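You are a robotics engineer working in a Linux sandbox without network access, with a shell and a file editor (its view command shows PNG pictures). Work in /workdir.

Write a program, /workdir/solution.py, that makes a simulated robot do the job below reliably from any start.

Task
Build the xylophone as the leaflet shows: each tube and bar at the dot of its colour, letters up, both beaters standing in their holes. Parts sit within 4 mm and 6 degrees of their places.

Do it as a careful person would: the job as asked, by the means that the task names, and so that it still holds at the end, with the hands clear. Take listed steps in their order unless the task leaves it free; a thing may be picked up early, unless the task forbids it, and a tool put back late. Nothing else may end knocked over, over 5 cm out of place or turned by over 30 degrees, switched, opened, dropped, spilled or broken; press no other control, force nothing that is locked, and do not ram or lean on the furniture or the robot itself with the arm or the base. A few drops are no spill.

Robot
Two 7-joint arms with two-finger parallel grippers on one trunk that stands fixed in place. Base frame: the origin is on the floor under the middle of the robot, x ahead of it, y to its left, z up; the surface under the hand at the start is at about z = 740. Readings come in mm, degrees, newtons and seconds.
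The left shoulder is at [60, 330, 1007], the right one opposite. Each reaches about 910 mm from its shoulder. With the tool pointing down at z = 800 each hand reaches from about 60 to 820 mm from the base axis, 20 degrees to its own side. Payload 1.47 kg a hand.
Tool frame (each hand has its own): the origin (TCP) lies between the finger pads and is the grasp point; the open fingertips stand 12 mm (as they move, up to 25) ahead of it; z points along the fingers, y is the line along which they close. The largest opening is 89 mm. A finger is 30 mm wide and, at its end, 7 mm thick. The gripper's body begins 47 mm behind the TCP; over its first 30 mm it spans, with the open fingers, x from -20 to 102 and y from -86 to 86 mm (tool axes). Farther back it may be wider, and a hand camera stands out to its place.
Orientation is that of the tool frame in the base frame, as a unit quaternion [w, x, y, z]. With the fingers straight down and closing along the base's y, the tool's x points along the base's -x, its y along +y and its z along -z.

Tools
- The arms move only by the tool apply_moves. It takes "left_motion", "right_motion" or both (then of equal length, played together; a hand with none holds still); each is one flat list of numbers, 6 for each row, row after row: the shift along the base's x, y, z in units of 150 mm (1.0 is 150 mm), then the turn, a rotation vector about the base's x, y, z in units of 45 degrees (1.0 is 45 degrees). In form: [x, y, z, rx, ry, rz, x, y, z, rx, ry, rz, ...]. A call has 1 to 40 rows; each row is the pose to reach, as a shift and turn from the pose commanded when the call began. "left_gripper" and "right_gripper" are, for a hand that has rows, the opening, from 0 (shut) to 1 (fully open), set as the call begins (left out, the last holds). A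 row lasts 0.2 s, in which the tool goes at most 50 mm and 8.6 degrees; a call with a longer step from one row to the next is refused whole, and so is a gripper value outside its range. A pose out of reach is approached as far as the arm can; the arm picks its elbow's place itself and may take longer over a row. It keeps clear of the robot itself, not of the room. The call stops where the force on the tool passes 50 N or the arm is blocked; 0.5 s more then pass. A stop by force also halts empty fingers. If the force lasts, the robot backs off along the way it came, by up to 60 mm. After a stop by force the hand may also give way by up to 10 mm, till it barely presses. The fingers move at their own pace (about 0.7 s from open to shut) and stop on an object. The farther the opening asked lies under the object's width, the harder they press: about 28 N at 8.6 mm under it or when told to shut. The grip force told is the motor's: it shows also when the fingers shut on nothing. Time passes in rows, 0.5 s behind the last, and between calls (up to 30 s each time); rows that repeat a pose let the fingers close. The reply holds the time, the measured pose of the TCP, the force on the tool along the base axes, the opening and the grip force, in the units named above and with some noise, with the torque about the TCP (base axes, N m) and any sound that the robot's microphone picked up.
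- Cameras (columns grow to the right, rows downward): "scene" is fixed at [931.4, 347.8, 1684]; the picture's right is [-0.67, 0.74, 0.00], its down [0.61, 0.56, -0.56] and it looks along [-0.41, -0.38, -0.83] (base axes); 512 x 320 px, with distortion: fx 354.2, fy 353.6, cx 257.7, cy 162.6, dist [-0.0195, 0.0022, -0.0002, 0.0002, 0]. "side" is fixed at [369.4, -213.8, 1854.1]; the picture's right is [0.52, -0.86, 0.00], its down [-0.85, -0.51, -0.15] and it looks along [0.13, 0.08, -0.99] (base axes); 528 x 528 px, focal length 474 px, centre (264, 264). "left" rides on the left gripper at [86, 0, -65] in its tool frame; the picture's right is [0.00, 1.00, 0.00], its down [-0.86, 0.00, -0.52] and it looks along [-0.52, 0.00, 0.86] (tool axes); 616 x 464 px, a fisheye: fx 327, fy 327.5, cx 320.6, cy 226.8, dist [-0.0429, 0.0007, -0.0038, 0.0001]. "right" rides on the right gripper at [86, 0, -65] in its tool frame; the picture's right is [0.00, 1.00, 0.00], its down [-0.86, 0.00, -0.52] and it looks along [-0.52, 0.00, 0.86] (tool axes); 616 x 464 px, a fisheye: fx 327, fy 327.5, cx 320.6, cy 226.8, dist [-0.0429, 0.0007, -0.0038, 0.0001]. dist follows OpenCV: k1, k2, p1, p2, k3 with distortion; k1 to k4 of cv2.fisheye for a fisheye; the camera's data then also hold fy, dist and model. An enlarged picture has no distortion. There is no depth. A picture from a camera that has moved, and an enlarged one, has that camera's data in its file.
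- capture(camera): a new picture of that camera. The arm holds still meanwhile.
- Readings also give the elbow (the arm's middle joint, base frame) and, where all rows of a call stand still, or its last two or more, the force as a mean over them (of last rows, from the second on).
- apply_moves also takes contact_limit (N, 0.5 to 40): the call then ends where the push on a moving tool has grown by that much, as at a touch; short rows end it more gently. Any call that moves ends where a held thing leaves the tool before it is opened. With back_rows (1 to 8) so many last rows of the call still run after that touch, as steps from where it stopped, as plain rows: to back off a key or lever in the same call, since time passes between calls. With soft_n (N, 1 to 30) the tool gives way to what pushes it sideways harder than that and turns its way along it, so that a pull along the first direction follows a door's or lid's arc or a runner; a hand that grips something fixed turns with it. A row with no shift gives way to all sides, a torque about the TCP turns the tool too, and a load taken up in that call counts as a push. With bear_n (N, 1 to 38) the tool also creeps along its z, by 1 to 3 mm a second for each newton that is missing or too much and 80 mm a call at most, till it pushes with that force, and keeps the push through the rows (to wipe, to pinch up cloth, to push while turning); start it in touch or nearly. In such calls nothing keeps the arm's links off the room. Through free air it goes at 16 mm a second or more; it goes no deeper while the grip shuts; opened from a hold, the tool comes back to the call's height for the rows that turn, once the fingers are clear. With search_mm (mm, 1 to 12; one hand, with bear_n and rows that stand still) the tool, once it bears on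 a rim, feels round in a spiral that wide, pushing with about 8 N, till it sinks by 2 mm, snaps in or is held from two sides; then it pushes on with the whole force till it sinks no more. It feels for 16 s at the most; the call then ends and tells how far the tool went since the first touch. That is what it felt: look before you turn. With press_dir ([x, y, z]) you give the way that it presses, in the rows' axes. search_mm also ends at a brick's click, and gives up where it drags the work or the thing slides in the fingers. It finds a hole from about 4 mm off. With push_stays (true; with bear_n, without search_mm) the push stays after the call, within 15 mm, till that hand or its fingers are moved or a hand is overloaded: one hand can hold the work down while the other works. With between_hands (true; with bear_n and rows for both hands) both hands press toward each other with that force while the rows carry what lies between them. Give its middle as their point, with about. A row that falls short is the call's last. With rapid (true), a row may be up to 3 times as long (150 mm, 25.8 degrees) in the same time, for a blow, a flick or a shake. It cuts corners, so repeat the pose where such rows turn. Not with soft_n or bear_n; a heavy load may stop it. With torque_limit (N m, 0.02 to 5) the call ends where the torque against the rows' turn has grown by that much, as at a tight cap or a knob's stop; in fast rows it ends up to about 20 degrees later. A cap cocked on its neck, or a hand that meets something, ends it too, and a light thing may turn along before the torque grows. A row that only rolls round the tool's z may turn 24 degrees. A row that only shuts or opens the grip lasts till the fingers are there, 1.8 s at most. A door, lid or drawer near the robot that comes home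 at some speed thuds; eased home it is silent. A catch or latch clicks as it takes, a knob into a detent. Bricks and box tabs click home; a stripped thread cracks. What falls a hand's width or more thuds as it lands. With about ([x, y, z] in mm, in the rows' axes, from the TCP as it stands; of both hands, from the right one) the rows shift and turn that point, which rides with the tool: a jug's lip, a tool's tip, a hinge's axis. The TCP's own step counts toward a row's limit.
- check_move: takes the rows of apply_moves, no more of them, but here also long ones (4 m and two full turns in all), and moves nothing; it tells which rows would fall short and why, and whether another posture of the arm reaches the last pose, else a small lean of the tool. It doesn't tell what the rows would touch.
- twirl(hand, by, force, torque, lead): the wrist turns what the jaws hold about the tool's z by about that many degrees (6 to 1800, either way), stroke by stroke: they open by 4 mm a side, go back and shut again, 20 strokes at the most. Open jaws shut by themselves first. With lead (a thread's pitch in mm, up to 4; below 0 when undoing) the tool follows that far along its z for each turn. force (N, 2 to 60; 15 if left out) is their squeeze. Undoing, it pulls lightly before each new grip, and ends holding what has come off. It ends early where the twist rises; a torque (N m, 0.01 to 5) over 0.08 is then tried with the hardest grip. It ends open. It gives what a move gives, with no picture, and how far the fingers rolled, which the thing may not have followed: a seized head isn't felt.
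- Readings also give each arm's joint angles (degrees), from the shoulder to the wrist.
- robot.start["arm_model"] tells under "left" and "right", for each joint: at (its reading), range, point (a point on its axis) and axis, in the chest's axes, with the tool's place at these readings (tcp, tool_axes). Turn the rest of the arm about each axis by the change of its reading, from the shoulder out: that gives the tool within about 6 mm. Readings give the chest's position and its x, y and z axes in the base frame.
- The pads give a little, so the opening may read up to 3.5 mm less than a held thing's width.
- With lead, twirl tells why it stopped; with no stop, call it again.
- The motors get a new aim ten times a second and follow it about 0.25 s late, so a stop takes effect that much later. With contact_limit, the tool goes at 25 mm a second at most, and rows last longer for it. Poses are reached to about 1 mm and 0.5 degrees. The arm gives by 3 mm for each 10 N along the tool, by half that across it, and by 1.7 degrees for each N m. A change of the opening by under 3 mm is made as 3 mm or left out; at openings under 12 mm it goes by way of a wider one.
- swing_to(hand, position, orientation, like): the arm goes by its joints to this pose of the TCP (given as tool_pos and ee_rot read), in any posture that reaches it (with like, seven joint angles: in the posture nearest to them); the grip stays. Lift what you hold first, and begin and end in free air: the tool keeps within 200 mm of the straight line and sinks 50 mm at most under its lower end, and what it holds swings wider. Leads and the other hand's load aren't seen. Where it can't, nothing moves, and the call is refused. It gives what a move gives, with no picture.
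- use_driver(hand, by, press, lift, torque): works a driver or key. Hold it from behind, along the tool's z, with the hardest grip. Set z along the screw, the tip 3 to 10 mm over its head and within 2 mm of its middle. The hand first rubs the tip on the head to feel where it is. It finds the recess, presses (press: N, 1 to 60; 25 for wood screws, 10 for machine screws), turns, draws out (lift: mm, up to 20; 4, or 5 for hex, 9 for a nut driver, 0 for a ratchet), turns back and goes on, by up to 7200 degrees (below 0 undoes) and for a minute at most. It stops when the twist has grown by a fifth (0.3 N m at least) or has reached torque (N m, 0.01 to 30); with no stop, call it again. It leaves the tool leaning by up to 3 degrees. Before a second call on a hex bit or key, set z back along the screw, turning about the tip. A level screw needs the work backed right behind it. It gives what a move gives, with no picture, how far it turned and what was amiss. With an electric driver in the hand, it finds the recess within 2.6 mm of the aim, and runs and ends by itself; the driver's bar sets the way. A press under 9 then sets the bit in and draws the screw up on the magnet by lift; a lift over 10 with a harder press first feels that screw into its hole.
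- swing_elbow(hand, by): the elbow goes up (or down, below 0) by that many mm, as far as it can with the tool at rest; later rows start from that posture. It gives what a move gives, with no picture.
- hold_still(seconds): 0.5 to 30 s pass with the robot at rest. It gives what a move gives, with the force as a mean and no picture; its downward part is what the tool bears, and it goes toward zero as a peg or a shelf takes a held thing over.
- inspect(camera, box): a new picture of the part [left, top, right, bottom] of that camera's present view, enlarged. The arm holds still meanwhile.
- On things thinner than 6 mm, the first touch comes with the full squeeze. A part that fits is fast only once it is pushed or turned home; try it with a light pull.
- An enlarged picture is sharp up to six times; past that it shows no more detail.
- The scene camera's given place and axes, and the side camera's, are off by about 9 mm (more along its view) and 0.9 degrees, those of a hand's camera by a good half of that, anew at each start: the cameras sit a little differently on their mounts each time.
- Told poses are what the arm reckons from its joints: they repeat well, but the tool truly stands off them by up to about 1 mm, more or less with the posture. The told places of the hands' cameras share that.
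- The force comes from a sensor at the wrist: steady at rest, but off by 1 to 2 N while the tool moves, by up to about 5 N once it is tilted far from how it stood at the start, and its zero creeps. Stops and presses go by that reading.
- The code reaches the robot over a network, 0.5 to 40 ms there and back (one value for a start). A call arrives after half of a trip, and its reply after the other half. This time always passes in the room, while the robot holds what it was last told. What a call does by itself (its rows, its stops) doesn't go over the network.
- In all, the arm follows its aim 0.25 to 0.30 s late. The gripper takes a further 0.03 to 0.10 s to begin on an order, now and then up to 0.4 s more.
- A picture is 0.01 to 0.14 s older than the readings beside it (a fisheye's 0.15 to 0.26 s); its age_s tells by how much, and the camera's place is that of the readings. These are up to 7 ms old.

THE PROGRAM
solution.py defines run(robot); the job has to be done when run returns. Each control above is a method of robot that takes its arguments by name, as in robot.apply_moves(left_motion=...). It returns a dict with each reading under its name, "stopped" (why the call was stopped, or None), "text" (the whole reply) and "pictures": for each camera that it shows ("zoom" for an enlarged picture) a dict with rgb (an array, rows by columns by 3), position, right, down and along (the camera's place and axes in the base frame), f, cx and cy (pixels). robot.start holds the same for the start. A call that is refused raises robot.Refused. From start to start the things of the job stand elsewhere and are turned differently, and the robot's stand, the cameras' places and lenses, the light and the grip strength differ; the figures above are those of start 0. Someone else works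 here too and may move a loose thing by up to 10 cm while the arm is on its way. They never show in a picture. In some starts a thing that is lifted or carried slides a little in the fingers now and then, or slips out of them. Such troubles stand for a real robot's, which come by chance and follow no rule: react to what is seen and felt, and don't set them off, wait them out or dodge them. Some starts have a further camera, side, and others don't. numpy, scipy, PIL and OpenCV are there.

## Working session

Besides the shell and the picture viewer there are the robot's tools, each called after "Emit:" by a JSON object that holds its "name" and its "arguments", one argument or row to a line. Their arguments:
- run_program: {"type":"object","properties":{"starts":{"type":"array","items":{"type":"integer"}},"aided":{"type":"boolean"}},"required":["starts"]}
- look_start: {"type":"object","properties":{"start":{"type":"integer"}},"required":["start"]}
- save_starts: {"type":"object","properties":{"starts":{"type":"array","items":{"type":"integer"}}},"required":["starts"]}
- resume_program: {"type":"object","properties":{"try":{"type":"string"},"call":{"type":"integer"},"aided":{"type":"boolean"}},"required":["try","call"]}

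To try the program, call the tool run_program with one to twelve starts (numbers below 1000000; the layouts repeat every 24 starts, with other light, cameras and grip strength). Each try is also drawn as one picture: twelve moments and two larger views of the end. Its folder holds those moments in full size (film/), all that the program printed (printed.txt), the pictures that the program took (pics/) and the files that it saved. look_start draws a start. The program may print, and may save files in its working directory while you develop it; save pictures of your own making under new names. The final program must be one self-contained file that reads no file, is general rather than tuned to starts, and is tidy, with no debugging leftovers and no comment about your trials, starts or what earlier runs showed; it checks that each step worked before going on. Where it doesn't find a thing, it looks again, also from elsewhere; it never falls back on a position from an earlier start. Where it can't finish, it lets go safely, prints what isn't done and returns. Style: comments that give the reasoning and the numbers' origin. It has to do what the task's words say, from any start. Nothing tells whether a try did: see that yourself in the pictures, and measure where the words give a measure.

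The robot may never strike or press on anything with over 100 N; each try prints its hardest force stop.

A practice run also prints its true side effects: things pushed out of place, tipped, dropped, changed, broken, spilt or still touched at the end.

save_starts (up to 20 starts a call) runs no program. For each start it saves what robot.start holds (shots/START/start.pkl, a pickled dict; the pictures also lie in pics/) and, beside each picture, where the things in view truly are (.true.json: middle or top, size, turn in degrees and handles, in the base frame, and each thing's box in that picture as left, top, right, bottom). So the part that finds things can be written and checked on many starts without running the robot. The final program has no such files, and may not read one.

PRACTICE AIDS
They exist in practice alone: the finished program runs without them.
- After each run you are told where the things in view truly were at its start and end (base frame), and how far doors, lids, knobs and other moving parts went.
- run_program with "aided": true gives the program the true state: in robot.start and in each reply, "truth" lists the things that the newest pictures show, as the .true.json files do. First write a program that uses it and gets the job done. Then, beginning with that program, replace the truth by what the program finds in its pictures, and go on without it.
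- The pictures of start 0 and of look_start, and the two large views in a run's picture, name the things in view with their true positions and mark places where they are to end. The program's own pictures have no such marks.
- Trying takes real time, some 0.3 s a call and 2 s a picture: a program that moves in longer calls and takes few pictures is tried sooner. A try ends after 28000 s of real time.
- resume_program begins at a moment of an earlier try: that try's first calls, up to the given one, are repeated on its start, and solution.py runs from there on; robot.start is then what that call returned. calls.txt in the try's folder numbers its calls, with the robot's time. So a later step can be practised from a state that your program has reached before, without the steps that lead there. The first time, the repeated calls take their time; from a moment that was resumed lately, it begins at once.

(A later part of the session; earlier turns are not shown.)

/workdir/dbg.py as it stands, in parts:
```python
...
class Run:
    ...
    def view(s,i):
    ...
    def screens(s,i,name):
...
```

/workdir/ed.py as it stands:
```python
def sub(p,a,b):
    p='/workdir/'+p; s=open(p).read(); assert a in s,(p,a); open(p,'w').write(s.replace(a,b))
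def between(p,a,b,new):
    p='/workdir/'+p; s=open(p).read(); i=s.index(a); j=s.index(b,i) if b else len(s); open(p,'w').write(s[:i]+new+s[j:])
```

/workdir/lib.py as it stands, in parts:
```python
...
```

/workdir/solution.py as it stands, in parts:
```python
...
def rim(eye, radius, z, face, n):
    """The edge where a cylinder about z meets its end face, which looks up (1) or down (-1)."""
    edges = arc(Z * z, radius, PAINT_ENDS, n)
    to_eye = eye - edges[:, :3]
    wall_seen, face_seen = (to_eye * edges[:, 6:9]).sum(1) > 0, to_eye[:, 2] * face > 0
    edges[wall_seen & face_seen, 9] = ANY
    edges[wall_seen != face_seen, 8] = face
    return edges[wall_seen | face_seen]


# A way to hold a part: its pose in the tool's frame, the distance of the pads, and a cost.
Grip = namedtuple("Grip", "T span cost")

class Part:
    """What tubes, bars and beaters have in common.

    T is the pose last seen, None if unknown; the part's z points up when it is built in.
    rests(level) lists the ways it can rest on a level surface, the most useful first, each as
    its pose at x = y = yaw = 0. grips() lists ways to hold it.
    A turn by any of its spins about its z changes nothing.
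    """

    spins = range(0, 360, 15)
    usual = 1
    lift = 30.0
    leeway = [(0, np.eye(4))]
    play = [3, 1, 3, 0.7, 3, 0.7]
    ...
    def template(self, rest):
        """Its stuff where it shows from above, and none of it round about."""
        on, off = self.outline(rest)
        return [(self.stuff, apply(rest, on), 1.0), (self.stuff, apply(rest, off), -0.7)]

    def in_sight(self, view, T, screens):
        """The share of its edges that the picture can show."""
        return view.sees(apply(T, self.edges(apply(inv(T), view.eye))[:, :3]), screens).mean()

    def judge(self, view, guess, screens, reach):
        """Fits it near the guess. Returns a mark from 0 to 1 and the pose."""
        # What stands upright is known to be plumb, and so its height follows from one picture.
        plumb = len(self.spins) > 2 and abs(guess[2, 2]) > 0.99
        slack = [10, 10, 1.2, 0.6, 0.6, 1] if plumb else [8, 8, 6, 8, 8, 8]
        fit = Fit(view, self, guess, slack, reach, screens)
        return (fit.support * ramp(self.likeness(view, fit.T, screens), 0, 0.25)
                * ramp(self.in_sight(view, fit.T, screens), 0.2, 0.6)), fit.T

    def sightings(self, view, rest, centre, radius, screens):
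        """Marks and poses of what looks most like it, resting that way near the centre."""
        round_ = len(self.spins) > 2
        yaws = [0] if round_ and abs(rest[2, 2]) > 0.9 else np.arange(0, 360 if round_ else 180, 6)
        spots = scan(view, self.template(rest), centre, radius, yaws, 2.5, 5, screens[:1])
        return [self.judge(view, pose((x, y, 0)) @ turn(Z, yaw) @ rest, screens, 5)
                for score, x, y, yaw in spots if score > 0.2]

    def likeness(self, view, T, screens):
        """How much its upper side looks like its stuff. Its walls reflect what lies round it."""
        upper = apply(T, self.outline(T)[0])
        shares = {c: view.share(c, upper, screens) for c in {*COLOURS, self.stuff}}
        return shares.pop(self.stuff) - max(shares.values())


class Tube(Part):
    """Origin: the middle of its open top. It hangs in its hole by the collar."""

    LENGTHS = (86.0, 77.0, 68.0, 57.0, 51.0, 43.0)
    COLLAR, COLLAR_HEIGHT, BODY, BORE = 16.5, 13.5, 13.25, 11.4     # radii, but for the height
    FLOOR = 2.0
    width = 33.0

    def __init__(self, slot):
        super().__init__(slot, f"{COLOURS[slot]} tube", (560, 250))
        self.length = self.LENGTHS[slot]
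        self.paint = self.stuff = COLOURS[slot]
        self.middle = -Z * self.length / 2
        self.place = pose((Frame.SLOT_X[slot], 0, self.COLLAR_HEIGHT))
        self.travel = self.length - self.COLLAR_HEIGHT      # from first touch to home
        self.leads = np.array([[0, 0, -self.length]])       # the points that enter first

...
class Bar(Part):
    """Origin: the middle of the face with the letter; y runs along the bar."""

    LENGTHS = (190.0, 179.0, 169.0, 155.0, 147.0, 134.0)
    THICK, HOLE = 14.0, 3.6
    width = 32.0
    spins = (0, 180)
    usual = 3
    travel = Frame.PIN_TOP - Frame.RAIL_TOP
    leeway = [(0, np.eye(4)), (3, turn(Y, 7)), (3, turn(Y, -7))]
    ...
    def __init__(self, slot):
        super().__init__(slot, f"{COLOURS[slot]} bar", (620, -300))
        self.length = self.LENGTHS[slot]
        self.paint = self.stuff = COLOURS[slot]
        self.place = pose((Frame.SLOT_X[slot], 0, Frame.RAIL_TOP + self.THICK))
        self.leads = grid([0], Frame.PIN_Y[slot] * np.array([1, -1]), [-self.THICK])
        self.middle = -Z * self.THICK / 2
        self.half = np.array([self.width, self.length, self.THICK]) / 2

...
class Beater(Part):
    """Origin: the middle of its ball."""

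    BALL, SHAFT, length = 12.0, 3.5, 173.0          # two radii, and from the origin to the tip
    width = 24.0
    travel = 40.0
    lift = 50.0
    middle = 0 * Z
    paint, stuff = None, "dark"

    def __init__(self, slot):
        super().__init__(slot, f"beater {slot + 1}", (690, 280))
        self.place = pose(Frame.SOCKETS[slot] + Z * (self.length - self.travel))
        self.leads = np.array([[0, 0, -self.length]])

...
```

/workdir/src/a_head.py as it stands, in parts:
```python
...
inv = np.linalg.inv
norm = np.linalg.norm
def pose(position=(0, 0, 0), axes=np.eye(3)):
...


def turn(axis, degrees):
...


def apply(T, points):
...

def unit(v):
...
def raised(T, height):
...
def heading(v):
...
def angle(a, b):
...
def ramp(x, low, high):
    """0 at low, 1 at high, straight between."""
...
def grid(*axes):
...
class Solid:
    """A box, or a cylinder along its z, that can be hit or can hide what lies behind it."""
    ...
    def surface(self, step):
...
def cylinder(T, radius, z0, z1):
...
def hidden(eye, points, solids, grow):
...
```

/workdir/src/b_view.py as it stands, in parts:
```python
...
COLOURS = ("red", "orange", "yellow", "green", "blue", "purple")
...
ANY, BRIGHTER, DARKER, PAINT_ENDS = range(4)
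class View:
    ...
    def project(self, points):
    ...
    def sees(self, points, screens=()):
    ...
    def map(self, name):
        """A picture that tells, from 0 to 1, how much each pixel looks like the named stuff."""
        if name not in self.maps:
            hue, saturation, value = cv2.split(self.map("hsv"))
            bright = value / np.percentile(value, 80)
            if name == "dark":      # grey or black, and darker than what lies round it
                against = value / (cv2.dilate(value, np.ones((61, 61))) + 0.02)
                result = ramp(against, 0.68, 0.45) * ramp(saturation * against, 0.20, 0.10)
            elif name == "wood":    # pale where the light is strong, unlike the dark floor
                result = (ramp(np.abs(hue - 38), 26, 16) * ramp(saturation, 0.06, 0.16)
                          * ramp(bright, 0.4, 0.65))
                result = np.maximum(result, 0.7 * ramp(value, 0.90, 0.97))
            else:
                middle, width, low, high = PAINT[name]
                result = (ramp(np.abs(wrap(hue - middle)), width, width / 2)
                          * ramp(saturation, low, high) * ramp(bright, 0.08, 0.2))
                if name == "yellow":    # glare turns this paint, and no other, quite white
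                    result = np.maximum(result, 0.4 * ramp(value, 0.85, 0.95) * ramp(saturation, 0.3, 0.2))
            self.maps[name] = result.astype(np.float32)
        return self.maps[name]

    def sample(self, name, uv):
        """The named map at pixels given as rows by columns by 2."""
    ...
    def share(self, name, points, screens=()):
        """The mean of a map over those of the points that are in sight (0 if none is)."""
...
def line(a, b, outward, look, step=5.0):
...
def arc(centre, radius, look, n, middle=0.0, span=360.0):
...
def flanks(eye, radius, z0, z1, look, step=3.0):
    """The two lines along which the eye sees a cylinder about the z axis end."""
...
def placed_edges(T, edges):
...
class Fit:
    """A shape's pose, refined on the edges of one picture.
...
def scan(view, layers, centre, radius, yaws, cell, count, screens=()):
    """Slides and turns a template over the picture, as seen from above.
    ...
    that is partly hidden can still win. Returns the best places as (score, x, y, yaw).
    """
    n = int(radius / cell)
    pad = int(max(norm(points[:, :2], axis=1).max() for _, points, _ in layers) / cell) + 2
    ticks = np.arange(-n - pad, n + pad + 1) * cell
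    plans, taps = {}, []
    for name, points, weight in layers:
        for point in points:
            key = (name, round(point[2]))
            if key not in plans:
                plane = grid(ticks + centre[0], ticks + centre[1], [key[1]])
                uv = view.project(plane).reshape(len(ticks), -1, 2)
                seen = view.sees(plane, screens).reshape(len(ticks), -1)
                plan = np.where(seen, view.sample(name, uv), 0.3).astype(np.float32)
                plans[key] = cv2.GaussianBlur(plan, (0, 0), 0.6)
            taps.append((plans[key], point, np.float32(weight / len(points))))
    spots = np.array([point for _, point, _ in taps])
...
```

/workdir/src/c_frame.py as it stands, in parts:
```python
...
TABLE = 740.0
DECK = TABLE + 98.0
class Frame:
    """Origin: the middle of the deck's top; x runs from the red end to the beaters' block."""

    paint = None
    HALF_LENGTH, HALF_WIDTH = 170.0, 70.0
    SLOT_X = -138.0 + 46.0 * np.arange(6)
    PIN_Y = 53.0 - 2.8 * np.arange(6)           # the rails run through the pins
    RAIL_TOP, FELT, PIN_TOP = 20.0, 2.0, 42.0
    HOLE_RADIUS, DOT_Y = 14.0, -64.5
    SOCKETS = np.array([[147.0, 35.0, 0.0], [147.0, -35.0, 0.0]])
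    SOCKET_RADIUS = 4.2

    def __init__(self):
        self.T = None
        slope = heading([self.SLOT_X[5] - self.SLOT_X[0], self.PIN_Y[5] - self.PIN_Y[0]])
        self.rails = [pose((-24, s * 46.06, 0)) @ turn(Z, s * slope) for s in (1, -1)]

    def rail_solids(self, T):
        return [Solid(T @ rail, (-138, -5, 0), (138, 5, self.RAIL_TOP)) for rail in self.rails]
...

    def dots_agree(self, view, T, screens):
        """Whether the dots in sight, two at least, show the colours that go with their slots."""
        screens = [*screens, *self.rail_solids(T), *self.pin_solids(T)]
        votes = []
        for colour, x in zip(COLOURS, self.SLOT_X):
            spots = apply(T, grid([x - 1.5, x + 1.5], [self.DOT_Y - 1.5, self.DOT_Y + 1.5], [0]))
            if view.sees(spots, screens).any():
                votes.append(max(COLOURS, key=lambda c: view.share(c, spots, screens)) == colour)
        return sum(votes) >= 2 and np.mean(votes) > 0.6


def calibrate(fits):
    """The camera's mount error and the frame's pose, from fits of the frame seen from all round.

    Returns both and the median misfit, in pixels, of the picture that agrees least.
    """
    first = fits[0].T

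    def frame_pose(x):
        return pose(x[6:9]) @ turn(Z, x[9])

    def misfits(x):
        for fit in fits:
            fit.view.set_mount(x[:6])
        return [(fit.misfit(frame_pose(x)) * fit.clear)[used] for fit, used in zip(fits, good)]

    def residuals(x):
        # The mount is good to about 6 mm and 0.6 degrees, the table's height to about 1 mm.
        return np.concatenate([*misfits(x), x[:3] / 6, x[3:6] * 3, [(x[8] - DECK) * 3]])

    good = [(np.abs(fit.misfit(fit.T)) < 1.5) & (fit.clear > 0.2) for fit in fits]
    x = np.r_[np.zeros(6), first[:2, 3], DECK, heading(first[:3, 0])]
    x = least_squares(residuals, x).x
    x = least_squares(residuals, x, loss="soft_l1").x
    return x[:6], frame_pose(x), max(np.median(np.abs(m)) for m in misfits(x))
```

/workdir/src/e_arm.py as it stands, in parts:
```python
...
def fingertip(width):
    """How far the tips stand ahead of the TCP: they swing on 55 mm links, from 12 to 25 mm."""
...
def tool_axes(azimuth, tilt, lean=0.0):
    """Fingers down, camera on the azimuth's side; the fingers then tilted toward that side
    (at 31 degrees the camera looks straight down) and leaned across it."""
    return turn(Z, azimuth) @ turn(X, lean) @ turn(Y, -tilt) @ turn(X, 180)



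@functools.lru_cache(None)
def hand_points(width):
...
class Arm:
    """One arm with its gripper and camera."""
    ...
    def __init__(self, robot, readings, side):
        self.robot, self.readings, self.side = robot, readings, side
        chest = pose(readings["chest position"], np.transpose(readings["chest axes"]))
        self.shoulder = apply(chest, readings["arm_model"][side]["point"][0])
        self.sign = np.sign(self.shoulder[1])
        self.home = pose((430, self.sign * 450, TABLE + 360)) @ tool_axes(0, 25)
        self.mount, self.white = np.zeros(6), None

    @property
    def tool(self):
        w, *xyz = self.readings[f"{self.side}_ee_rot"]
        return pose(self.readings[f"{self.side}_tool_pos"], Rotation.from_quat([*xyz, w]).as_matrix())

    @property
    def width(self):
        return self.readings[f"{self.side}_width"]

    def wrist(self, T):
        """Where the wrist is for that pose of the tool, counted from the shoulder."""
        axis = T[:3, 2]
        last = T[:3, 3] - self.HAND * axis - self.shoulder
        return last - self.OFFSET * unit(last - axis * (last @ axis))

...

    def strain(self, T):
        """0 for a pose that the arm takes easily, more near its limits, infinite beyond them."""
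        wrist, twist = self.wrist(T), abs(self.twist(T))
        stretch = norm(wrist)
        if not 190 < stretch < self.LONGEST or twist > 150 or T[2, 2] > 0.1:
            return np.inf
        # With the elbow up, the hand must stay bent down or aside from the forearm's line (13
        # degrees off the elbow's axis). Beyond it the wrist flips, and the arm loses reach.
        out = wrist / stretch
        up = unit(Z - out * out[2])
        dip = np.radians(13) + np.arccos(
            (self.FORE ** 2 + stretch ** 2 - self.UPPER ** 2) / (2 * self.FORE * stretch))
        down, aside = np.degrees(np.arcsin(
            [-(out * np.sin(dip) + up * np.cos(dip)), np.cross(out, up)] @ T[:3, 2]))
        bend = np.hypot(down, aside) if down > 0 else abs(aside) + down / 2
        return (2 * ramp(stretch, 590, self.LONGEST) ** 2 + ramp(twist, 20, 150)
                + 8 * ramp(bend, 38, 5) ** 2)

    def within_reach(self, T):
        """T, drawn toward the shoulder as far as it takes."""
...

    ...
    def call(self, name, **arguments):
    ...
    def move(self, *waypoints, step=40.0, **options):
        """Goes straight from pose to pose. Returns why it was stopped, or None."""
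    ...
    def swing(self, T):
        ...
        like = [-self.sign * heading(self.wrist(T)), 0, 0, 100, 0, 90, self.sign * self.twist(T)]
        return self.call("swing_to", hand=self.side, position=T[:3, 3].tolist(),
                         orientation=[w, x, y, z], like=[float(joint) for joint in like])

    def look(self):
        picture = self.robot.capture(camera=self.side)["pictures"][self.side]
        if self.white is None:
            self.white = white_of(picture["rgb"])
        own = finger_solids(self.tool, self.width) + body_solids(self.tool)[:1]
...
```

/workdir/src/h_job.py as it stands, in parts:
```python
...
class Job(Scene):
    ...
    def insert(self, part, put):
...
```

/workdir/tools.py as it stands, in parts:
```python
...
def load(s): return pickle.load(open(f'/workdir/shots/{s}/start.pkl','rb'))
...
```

```bash
cd /workdir && cp -r src src_ctx2 && python3 - <<'E'
from ed import *
# ---- view
sub('src/b_view.py','''            elif name == "wood":''','''            elif name == "uneven":  # near an edge; grain and noise stay below 0.05
                soft = np.sqrt(cv2.GaussianBlur(self.rgb, (0, 0), 1.5))
                result = ramp(cv2.morphologyEx(soft, cv2.MORPH_GRADIENT, np.ones((5, 5))).max(2), 0, 0.1)
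            elif name == "wood":''')
sub('src/b_view.py','''            key = (name, round(point[2]))''','''            key = (name, 3 * round(point[2] / 3))''')
# ---- frame
between('src/c_frame.py','\n    def dots_agree','\n\ndef calibrate','')
sub('src/c_frame.py','return pose(x[6:9]) @ turn(Z, x[9])','return pose((x[6], x[7], DECK)) @ turn(Z, x[8])')
sub('src/c_frame.py',''', the table's height to about 1 mm.''','.')
sub('src/c_frame.py',', x[3:6] * 3, [(x[8] - DECK) * 3]])',', x[3:6] * 3])')
sub('src/c_frame.py','first[:2, 3], DECK, heading','first[:2, 3], heading')
sub('src/c_frame.py','SOCKET_RADIUS = 4.2','SOCKET_RADIUS, SOCKET_DEPTH = 4.2, 47.5')
E
cat > src/d_parts.py <<'E'


# ---------------------------------------------------------------- the parts

def ring(radius, z, n=12):
    return arc(Z * z, radius, ANY, n)[:, :3]


def rim(eye, radius, z, face, n):
    """The edge where a cylinder about z meets its end face, which looks up (1) or down (-1)."""
    edges = arc(Z * z, radius, PAINT_ENDS, n)
    to_eye = eye - edges[:, :3]
    wall_seen, face_seen = (to_eye * edges[:, 6:9]).sum(1) > 0, to_eye[:, 2] * face > 0
    edges[wall_seen & face_seen, 9] = ANY
    edges[wall_seen != face_seen, 8] = face
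    return edges[wall_seen | face_seen]


# A way to hold a part: its pose in the tool's frame, the distance of the pads, and a cost.
Grip = namedtuple("Grip", "T span cost")


def pinch(point, attitude, bearing, tilt, depth, span, cost):
    """A grip on that point of a part that lies turned by attitude.

    The pads' lowest corner goes so deep below the point, which stays 8 mm from their side.
    """
    x, a = -np.clip(tilt / 4, -7, 7), np.radians(abs(tilt))
    z = fingertip(span) - (depth - (15 - abs(x)) * np.sin(a)) / np.cos(a)
    return Grip(pose((x, 0, z)) @ inv(tool_axes(bearing, tilt)) @ attitude @ pose(-point), span, cost)


class Part:
    """What tubes, bars and beaters have in common.

    T is the pose last seen, None if unknown; the part's z points up when it is built in. Its
    leads are the points that enter first, and travel is the way from there to its place.
    """

    spins = range(0, 360, 15)       # turns about its z that change nothing
    leanings = [turn(Y, a) for a in (68, 110, 45, 135, 14)]     # how it may lie against things
    floor = TABLE + 3               # between the table and the boards on it
    lift = 30.0                     # takes it clear of what it stands in
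    leeway = [(0, np.eye(4))]       # the leans with which it may go in, and their costs
    play = [3, 1, 3, 0.7, 3, 0.7]   # how it may sit off in the fingers, in the tool's axes
    clearance = 0.75                # to each side, between its leads and the frame

    def __init__(self, slot, name, last_seen):
        self.slot, self.name, self.last_seen = slot, name, np.array(last_seen, float)
        self.T, self.seated = None, False
        self.missed = []            # the tool's poses from which it couldn't be taken

    def lose(self, where):
        self.T, self.last_seen = None, where[:2]

    def points(self, T):
        return np.vstack([solid.surface(8) for solid in self.solids(T)])

    def resting(self, attitude, level):
        """Its pose, turned so, with its middle over x = y = 0 and its lowest point on the level."""
        T = attitude @ pose(-self.middle)
        return raised(T, level - self.points(T)[:, 2].min())

    def rests(self):
        """How it can rest on the table, the way in which it comes first."""
        return [self.resting(attitude, self.floor) for attitude in self.attitudes]

    def odd_rests(self):
        """Where else a fall can leave it: in a hole, on the frame or on other parts, leaning."""
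        levels = (DECK, DECK + Frame.RAIL_TOP, DECK + Frame.PIN_TOP, TABLE + 35)
        return [raised(np.eye(4), DECK + self.place[2, 3]),
                *(self.resting(A, level) for level in levels for A in self.attitudes),
                *(self.resting(A, level) for level in (self.floor, DECK) for A in self.leanings)]

    def yaws(self, rest, step):
        return np.arange(0, self.spins[1] if abs(rest[2, 2]) > 0.999 else 360, step)

    def template(self, rest):
        """Its stuff where it shows from above, and none of it round about."""
        on, off = self.outline(rest)
        return [(self.stuff, apply(rest, on), 1.0), (self.stuff, apply(rest, off), -0.7)]

    def in_sight(self, view, T, screens):
        """The share of its edges that the picture can show."""
        return view.sees(apply(T, self.edges(apply(inv(T), view.eye))[:, :3]), screens).mean()

    def likeness(self, view, T, screens):
        """How much its upper side looks like its stuff. Its walls reflect what lies round it."""
        upper = apply(T, self.outline(T)[0])
        shares = {c: view.share(c, upper, screens) for c in {*COLOURS, self.stuff}}
        return shares.pop(self.stuff) - max(shares.values())

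    def right_way(self, view, T, screens):
        """The pose, put right where the shape alone leaves it open."""
        return T

    def judge(self, view, guess, screens):
        """Fits it near the guess. Returns a mark from 0 to 1 and the pose."""
        # A round part that stands is known to be plumb.
        plumb = len(self.spins) > 2 and abs(guess[2, 2]) > 0.997
        slack = [10, 10, 3, 0.6, 0.6, 1] if plumb else [8] * 6
        fit = Fit(view, self, guess, slack, 5, screens)
        if 0.3 < fit.support < 0.9 and not plumb:
            fit = max(fit, Fit(view, self, fit.T, slack, 5, screens), key=lambda f: f.support)
        mark = (fit.support * ramp(self.likeness(view, fit.T, screens), 0, 0.25)
                * ramp(self.in_sight(view, fit.T, screens), 0.2, 0.6))
        return mark, self.right_way(view, fit.T, screens)

    def sightings(self, view, rest, centre, radius, screens):
        """Marks and poses of what looks most like it, resting that way near the centre."""
        yaws = self.yaws(rest, 15 if rest[2, 2] > 0.9 and len(self.spins) > 2 else 6)
        spots = scan(view, self.template(rest), centre, radius, yaws, 2.5, 5, screens[:1])
        return [self.judge(view, pose((x, y, 0)) @ turn(Z, yaw) @ rest, screens)
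                for score, x, y, yaw in spots if score > 0.2]


class Tube(Part):
    """Origin: the middle of its open top. It hangs in its hole by the collar."""

    LENGTHS = (86.0, 77.0, 68.0, 57.0, 51.0, 43.0)
    COLLAR, COLLAR_HEIGHT, BODY, BORE = 16.5, 13.5, 13.25, 11.4     # radii, but for the height
    BOTTOM = 2.0

    def __init__(self, slot):
        super().__init__(slot, f"{COLOURS[slot]} tube", (560, 250))
        self.length = self.LENGTHS[slot]
        self.paint = self.stuff = COLOURS[slot]
        self.middle = -Z * self.length / 2
        self.place = pose((Frame.SLOT_X[slot], 0, self.COLLAR_HEIGHT))
        self.travel = self.length - self.COLLAR_HEIGHT
        self.leads = np.array([[0, 0, -self.length]])
        lying = turn(Y, 90 + np.degrees((self.BODY - self.COLLAR) / self.travel))
        self.attitudes = [np.eye(4), lying, turn(X, 180)]
        # Costs and attitudes in which it may be set down for a new grip, which comes from +x.
        self.stands = [(0, np.eye(4)), (10, lying)]

    def solids(self, T):
        return [cylinder(T, self.COLLAR, -self.COLLAR_HEIGHT, 0),
                cylinder(T, self.BODY, -self.length, -self.COLLAR_HEIGHT)]

    def edges(self, eye):
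        floor = arc(Z * (self.BOTTOM - self.length), self.BORE, DARKER, 36)
        mouth = eye + (floor[:, :3] - eye) * eye[2] / (eye[2] - floor[:, 2:3])
        floor = floor[(norm(mouth, axis=1) < self.BORE - 1.2) & (eye[2] > 0)]
        edges = [rim(eye, self.COLLAR, 0, 1, 48), flanks(eye, self.COLLAR, -self.COLLAR_HEIGHT, 0, PAINT_ENDS)]
        if eye[2] > 0.15 * norm(eye):
            edges.append(arc(0 * Z, self.BORE, BRIGHTER, 36))
        # Where the floor shows through the mouth, it tells best how the tube leans: the outer
        # wall is then seen at a graze, and mirrors what lies behind it.
        if len(floor) < 8:
            edges += [rim(eye, self.BODY, -self.length, -1, 48),
                      flanks(eye, self.BODY, -self.length, -self.COLLAR_HEIGHT, PAINT_ENDS, 2.5)]
        edges = np.vstack(edges)
        behind = hidden(eye, edges[:, :3] + edges[:, 6:9] * 0.5, self.solids(np.eye(4)), -0.1)
        return np.vstack([edges[~behind], floor])

    def outline(self, rest):
        if rest[2, 2] > 0.85:
            return ring(14, 0), np.vstack([ring(21, 0), ring(5, 0, 4)])
        if rest[2, 2] < -0.85:
            return np.vstack([ring(9, -self.length), ring(14, -7)]), ring(22, -self.length)
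        z, up = np.linspace(-self.length + 4, -4, 6), turn(Z, heading(rest[2]))
        return (apply(up, np.vstack([grid([10], [-8, 0, 8], z), grid([8], [-13, 13], [-4, -9])])),
                apply(up, np.vstack([grid([0], [-21, 21], z), grid([0], [-17, 17], z[:2]),
                                     grid([0], [-8, 0, 8], [7, -self.length - 7])])))

    def grips(self):
        collar, span = -Z * self.COLLAR_HEIGHT / 2, 2 * self.COLLAR
        # Standing, by the collar at the pads' ends, so that the fingers clear the rails.
        grips = [Grip(pose(Z * z) @ inv(tool_axes(0, tilt)), span, cost) for tilt, z, cost in
                 ((33, 14, 0), (41, 14, 0.3), (24, 13, 0.6), (48, 15, 1), (10, 12, 1.5), (31, 20, 3))]
        grips += [pinch(collar, turn(Y, 90), bearing, tilt, depth, span, cost + (11 - depth) / 2)
                  for bearing, tilt, cost in LYING for depth in (11, 7)]
        return grips + [pinch(Z * (6 - self.length), turn(X, 180), 0, tilt, 11, 2 * self.BODY, 5)
                        for tilt in (55, 65, -33)]


# Bearings, tilts and costs of grips on a round part that lies with its top toward +x. Standing
# it up is a quarter turn: the hand leans to one side first, as far as the camera's bracket lets
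# it, and ends leaning to the other. The last four only serve to turn it round on the table.
LYING = ((0, -35, 2), (0, -29, 2.3), (0, -20, 3.5), (180, 55, 3), (180, 63, 3.3),
         (0, 31, 4), (180, 31, 4), (0, 5, 4.5), (180, 5, 4.5))


class Bar(Part):
    """Origin: the middle of the face with the letter; y runs along the bar."""

    LENGTHS = (190.0, 179.0, 169.0, 155.0, 147.0, 134.0)
    WIDTH, THICK, HOLE = 32.0, 14.0, 3.6
    spins = (0, 180)
    attitudes = [np.eye(4), turn(Y, 24), turn(Y, 90)]
    leanings = [turn(X, pitch) @ turn(Y, roll) for pitch, roll in
                ((18, 0), (0, 55), (38, 0), (15, 30), (15, -30), (60, 0), (25, 90))]
    # Flat; rolled or steep, to topple on its back when let go; or letter down, to be turned round.
    stands = [(0, np.eye(4)), (8, turn(Y, 45)), (8, turn(Y, -45)),
              *((pitch / 4, turn(X, pitch)) for pitch in (42, 52, 62)), (25, turn(Z, 90) @ turn(Y, 180))]
    floor = TABLE + 8               # the rack's rails are 13 mm high
    travel = Frame.PIN_TOP - Frame.RAIL_TOP
    leeway = [(0, np.eye(4)), (3, turn(Y, 7)), (3, turn(Y, -7))]
    play = [3, 1.5, 3, 4, 4, 4]
    clearance = 1.6

    def __init__(self, slot):
        super().__init__(slot, f"{COLOURS[slot]} bar", (620, -300))
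        self.length = self.LENGTHS[slot]
        self.paint = self.stuff = COLOURS[slot]
        self.place = pose((Frame.SLOT_X[slot], 0, Frame.RAIL_TOP + self.THICK))
        self.leads = grid([0], Frame.PIN_Y[slot] * np.array([1, -1]), [-self.THICK])
        self.middle = -Z * self.THICK / 2
        self.half = np.array([self.WIDTH, self.length, self.THICK]) / 2

    def solids(self, T):
        return [Solid(T, self.middle - self.half, self.middle + self.half)]

    def edges(self, eye):
        faces = [s * axis for axis in (X, Y, Z) for s in (1, -1)]
        # How wide each face looks, in mm. The far edge of a mere sliver can't be told apart.
        shown = [(unit(eye - self.middle - n * self.half) @ n) * (self.WIDTH if n[2] else self.THICK)
                 for n in faces]
        edges = []
        for (a, wide_a), (b, wide_b) in itertools.combinations(zip(faces, shown), 2):
            if a @ b == 0 and max(wide_a, wide_b) > 4:
                corner, along = self.middle + (a + b) * self.half, np.cross(a, b) * self.half
                if min(wide_a, wide_b) > 0:
                    outward, look = (b if wide_a > wide_b else a), ANY
                else:
                    outward, look = a + b, PAINT_ENDS
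                edges.append(line(corner - along * 0.95, corner + along * 0.95, outward, look,
                                  4 if along[1] else 2.5))
        for z, wide in ((0, shown[4]), (-self.THICK, shown[5])):
            if wide > 8:
                edges += [arc((0, y, z), self.HOLE, BRIGHTER, 14) for y in self.leads[:, 1]]
        return np.vstack(edges)

    def outline(self, rest):
        y = np.array([-0.46, -0.36, -0.17, 0.17, 0.36, 0.46]) * self.length
        ends = np.array([-1, 1]) * (self.length / 2 + 8)
        if abs(rest[2, 2]) > 0.5 * abs(rest[2, 0]):
            z = [0 if rest[2, 2] > 0 else -self.THICK]
            return grid([-11, 11], y, z), np.vstack([grid([-24, 24], y, z), grid([-10, 0, 10], ends, z)])
        x = [np.sign(rest[2, 0]) * self.WIDTH / 2]
        return grid(x, y, [-4, -10]), np.vstack([grid(x, y, [8, -22]), grid(x, ends, [-4, -7, -10])])

    def right_way(self, view, T, screens):
        """Its shape is the same either way up; only the white letter tells."""
        over = T @ pose(2 * self.middle) @ turn(Y, 180)
        facing, other = (T, over) if apply(inv(T), view.eye)[2] > self.middle[2] else (over, T)
        patch = apply(facing, grid(np.arange(-8, 9), np.arange(-7, 8), [0]))
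        if angle(view.eye - facing[:3, 3], facing[:3, 2]) > 62 or not view.sees(patch, screens).all():
            return T
        pale = np.sqrt(view.sample("rgb", view.project(patch).reshape(17, 15, 2))).min(2)
        # Thin pale strokes: a letter gives 0.11 and more, plain paint 0.06 at most.
        strokes = np.percentile(cv2.morphologyEx(pale, cv2.MORPH_TOPHAT, np.ones((7, 7))), 90)
        if strokes > 0.08:
            return facing
        return other if strokes < 0.05 and np.median(pale) < 0.85 else T     # unless glare hides it

    def grip(self, side, along, tilt, lean, depth, cost):
        """Across the bar, from the side that a turn about its length brings up, and tilted along
        it. At no lean the fingers' lowest corner goes so deep below that side."""
        top = turn(Y, side)
        height, width = np.abs(top[:3, 2]) @ self.half, 2 * np.abs(top[:3, 0]) @ self.half
        sine, cosine = np.sin(np.radians(tilt)), np.cos(np.radians(tilt))
        hand = (pose(self.middle + Y * along) @ top @ turn(Z, 90) @ turn(X, lean)
                @ pose((-14 * sine, 0, height - depth + 15 * sine + fingertip(width) * cosine))
                @ tool_axes(0, tilt))
        cost += abs(tilt - 31) / 30 + abs(lean) / 5 + (14 - depth) / 4 + abs(along) / 40
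        return Grip(inv(hand), 2 * np.abs(hand[:3, 1]) @ self.half, cost)

    def grips(self):
        # A lean gains reach; the pads then pinch two opposite edges, and friction keeps the bar
        # from rolling. A bar that lies letter down is taken steeply by an end and swung over.
        end, product = self.length / 2 - 20, itertools.product
        ways = [*product([0], (0, -22, 22), (31, 44, 16, 0), (0, 6, -6, 11, -11, 16, -16, 20, -20),
                         (14, 11, 8), [0]),
                *product([0], (end, -end), (31, 50, 5), (0, 14, -14), (11, 8), [1]),
                *product([90, -90], (0, end, -end), (31, 5), (0, 20, -20), [13], [3]),
                *product([180], [-end], (72, 64), [0], [11], [1]),
                *product([180], (0, end, -end), (31, 5), (0, 14, -14), [11], [3])]
        return [self.grip(*way) for way in ways]


class Beater(Part):
    """Origin: the middle of its ball."""

    BALL, SHAFT, length = 12.0, 3.5, 173.0          # two radii, and from the origin to the tip
    attitudes = [np.eye(4), turn(Y, 87.2)]
    stands = [(0, attitudes[1])]
    travel = Frame.SOCKET_DEPTH
    lift = 50.0
    middle = 0 * Z
    paint, stuff = None, "dark"

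    def __init__(self, slot):
        super().__init__(slot, f"beater {slot + 1}", (690, 280))
        self.place = pose(Frame.SOCKETS[slot] + Z * (self.length - self.travel))
        self.leads = np.array([[0, 0, -self.length]])

    def solids(self, T):
        return [cylinder(T, self.BALL, -8, 8), cylinder(T, 9, -self.BALL, self.BALL),
                cylinder(T, self.SHAFT, -self.length, -self.BALL)]

    def edges(self, eye):
        seen = self.BALL / norm(eye)
        ball = arc(Z * self.BALL * seen, self.BALL * np.sqrt(1 - seen ** 2), BRIGHTER, 40)
        shaft = np.vstack([flanks(eye, self.SHAFT, -self.length, -self.BALL, ANY, 4),
                           arc(-Z * self.length, self.SHAFT, ANY, 10, heading(eye), 130)])
        shaft[-10:, 8] = -1
        shaft = shaft[np.cos(np.arcsin(1.1 * seen)) > unit(shaft[:, :3] - eye) @ unit(-eye)]
        return np.vstack([placed_edges(turn(Z, heading(eye)) @ turn(Y, angle(Z, eye)), ball), shaft])

    def outline(self, rest):
        level = pose(axes=rest[:3, :3].T)
        return apply(level, np.vstack([ring(9, 0), ring(4, 0, 4)])), apply(level, ring(17, 0))

    def template(self, rest):
        layers = super().template(rest)
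        if rest[2, 2] < 0.9:
            z = np.arange(-20, -self.length, -15)
            layers += [("orange", apply(rest, grid([0], [0], z)), 1.0),
                       ("orange", apply(rest, grid([0], [-8, 8], z)), -1.0)]
        return layers

    def judge(self, view, guess, screens):
        # It can only stand in a hole, which hides its end.
        hole = [cylinder(guess, 20, -self.length - 10, self.travel - self.length)]
        return super().judge(view, guess, screens + hole * bool(guess[2, 2] > 0.99))

    def grips(self):
        # By the ball. Held upright at tilts of 36 to 58 degrees, it would hide its tip.
        span = 2 * self.BALL
        grips = [Grip(pose(Z * 12) @ inv(tool_axes(0, tilt)), span, cost)
                 for tilt, cost in ((24, 0), (31, 0.3), (12, 0.6))]
        return grips + [pinch(self.middle, turn(Y, 90), bearing, tilt, depth, span, cost + (9 - depth) / 2)
                        for bearing, tilt, cost in LYING[1:] for depth in (9, 6)]
E
python3 - <<'E'
import sys; sys.path.insert(0,'/workdir')
from ed import *
sub('src/e_arm.py',''' @ turn(X, 180)



@functools''',''' @ turn(X, 180)


@functools''')
between('src/e_arm.py','    def strain(self','    def within_reach','''    def forearm(self, T):
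        """The wrist's place and the direction from it to the elbow, which is taken to be up."""
        wrist = self.wrist(T)
        stretch, out = norm(wrist), unit(wrist)
        cosine = min(1.0, (self.FORE ** 2 + stretch ** 2 - self.UPPER ** 2) / (2 * self.FORE * stretch))
        return self.shoulder + wrist, unit(Z - out * out[2]) * np.sqrt(1 - cosine ** 2) - out * cosine

    def strain(self, T):
        """0 for a pose that the arm takes easily, more near its limits, infinite beyond them."""
        if T[2, 2] > -0.2:
            return np.inf
        wrist, back = self.forearm(T)
        stretch, twist = norm(wrist - self.shoulder), abs(self.twist(T))
        if not 190 < stretch < self.LONGEST or twist > 150:
            return np.inf
        # The hand must stay bent down or aside from the forearm's own axis, which points 13
        # degrees lower than the line from the elbow. Else the wrist flips and loses reach.
        across = unit(np.cross(wrist - self.shoulder, Z))
        under = np.cross(across, back) * np.cos(np.radians(13)) + back * np.sin(np.radians(13))
        down, aside = np.degrees(np.arcsin([under, across] @ T[:3, 2]))
        bend = np.hypot(down, aside) if down > 0 else abs(aside) + down / 2
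        return (2 * ramp(stretch, 590, self.LONGEST) ** 2 + ramp(twist, 20, 150)
                + 8 * ramp(bend, 38, 5) ** 2)

''')
sub('src/e_arm.py','''    def wrist(self, T):''','''    @property
    def holds(self):
        """Whether shut fingers have something between them; a beater's shaft is the thinnest."""
        return self.width > 3

    def wrist(self, T):''')
between('src/e_arm.py','        return self.call("swing_to"','    def look','''        try:
            return self.call("swing_to", hand=self.side, position=T[:3, 3].tolist(),
                             orientation=[w, x, y, z], like=[float(joint) for joint in like])
        except self.robot.Refused:
            return self.move(T)

''')
E
cat > t7.py <<'E'
from lib import *
st=load(0); a=Arm(None,st,'left')
new=Arm.strain
ns={}; exec(''.join(open(f).read() for f in sorted(glob.glob('src_ctx2/[a-e]_*.py'))),ns); b=ns['Arm'](None,st,'left')
rng=np.random.default_rng(0); d=[]
for i in range(2000):
    T=pose((rng.uniform(400,800),rng.uniform(-200,450),rng.uniform(760,950)))@tool_axes(rng.uniform(-180,180),rng.uniform(-35,70),rng.uniform(-15,15))
    x,y=a.strain(T),b.strain(T)
    if np.isfinite(x) or np.isfinite(y): d.append(x-y)
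print(len(d),np.abs(d).max())
E
python3 t7.py
```

```text
1170 8.881784197001252e-15
```

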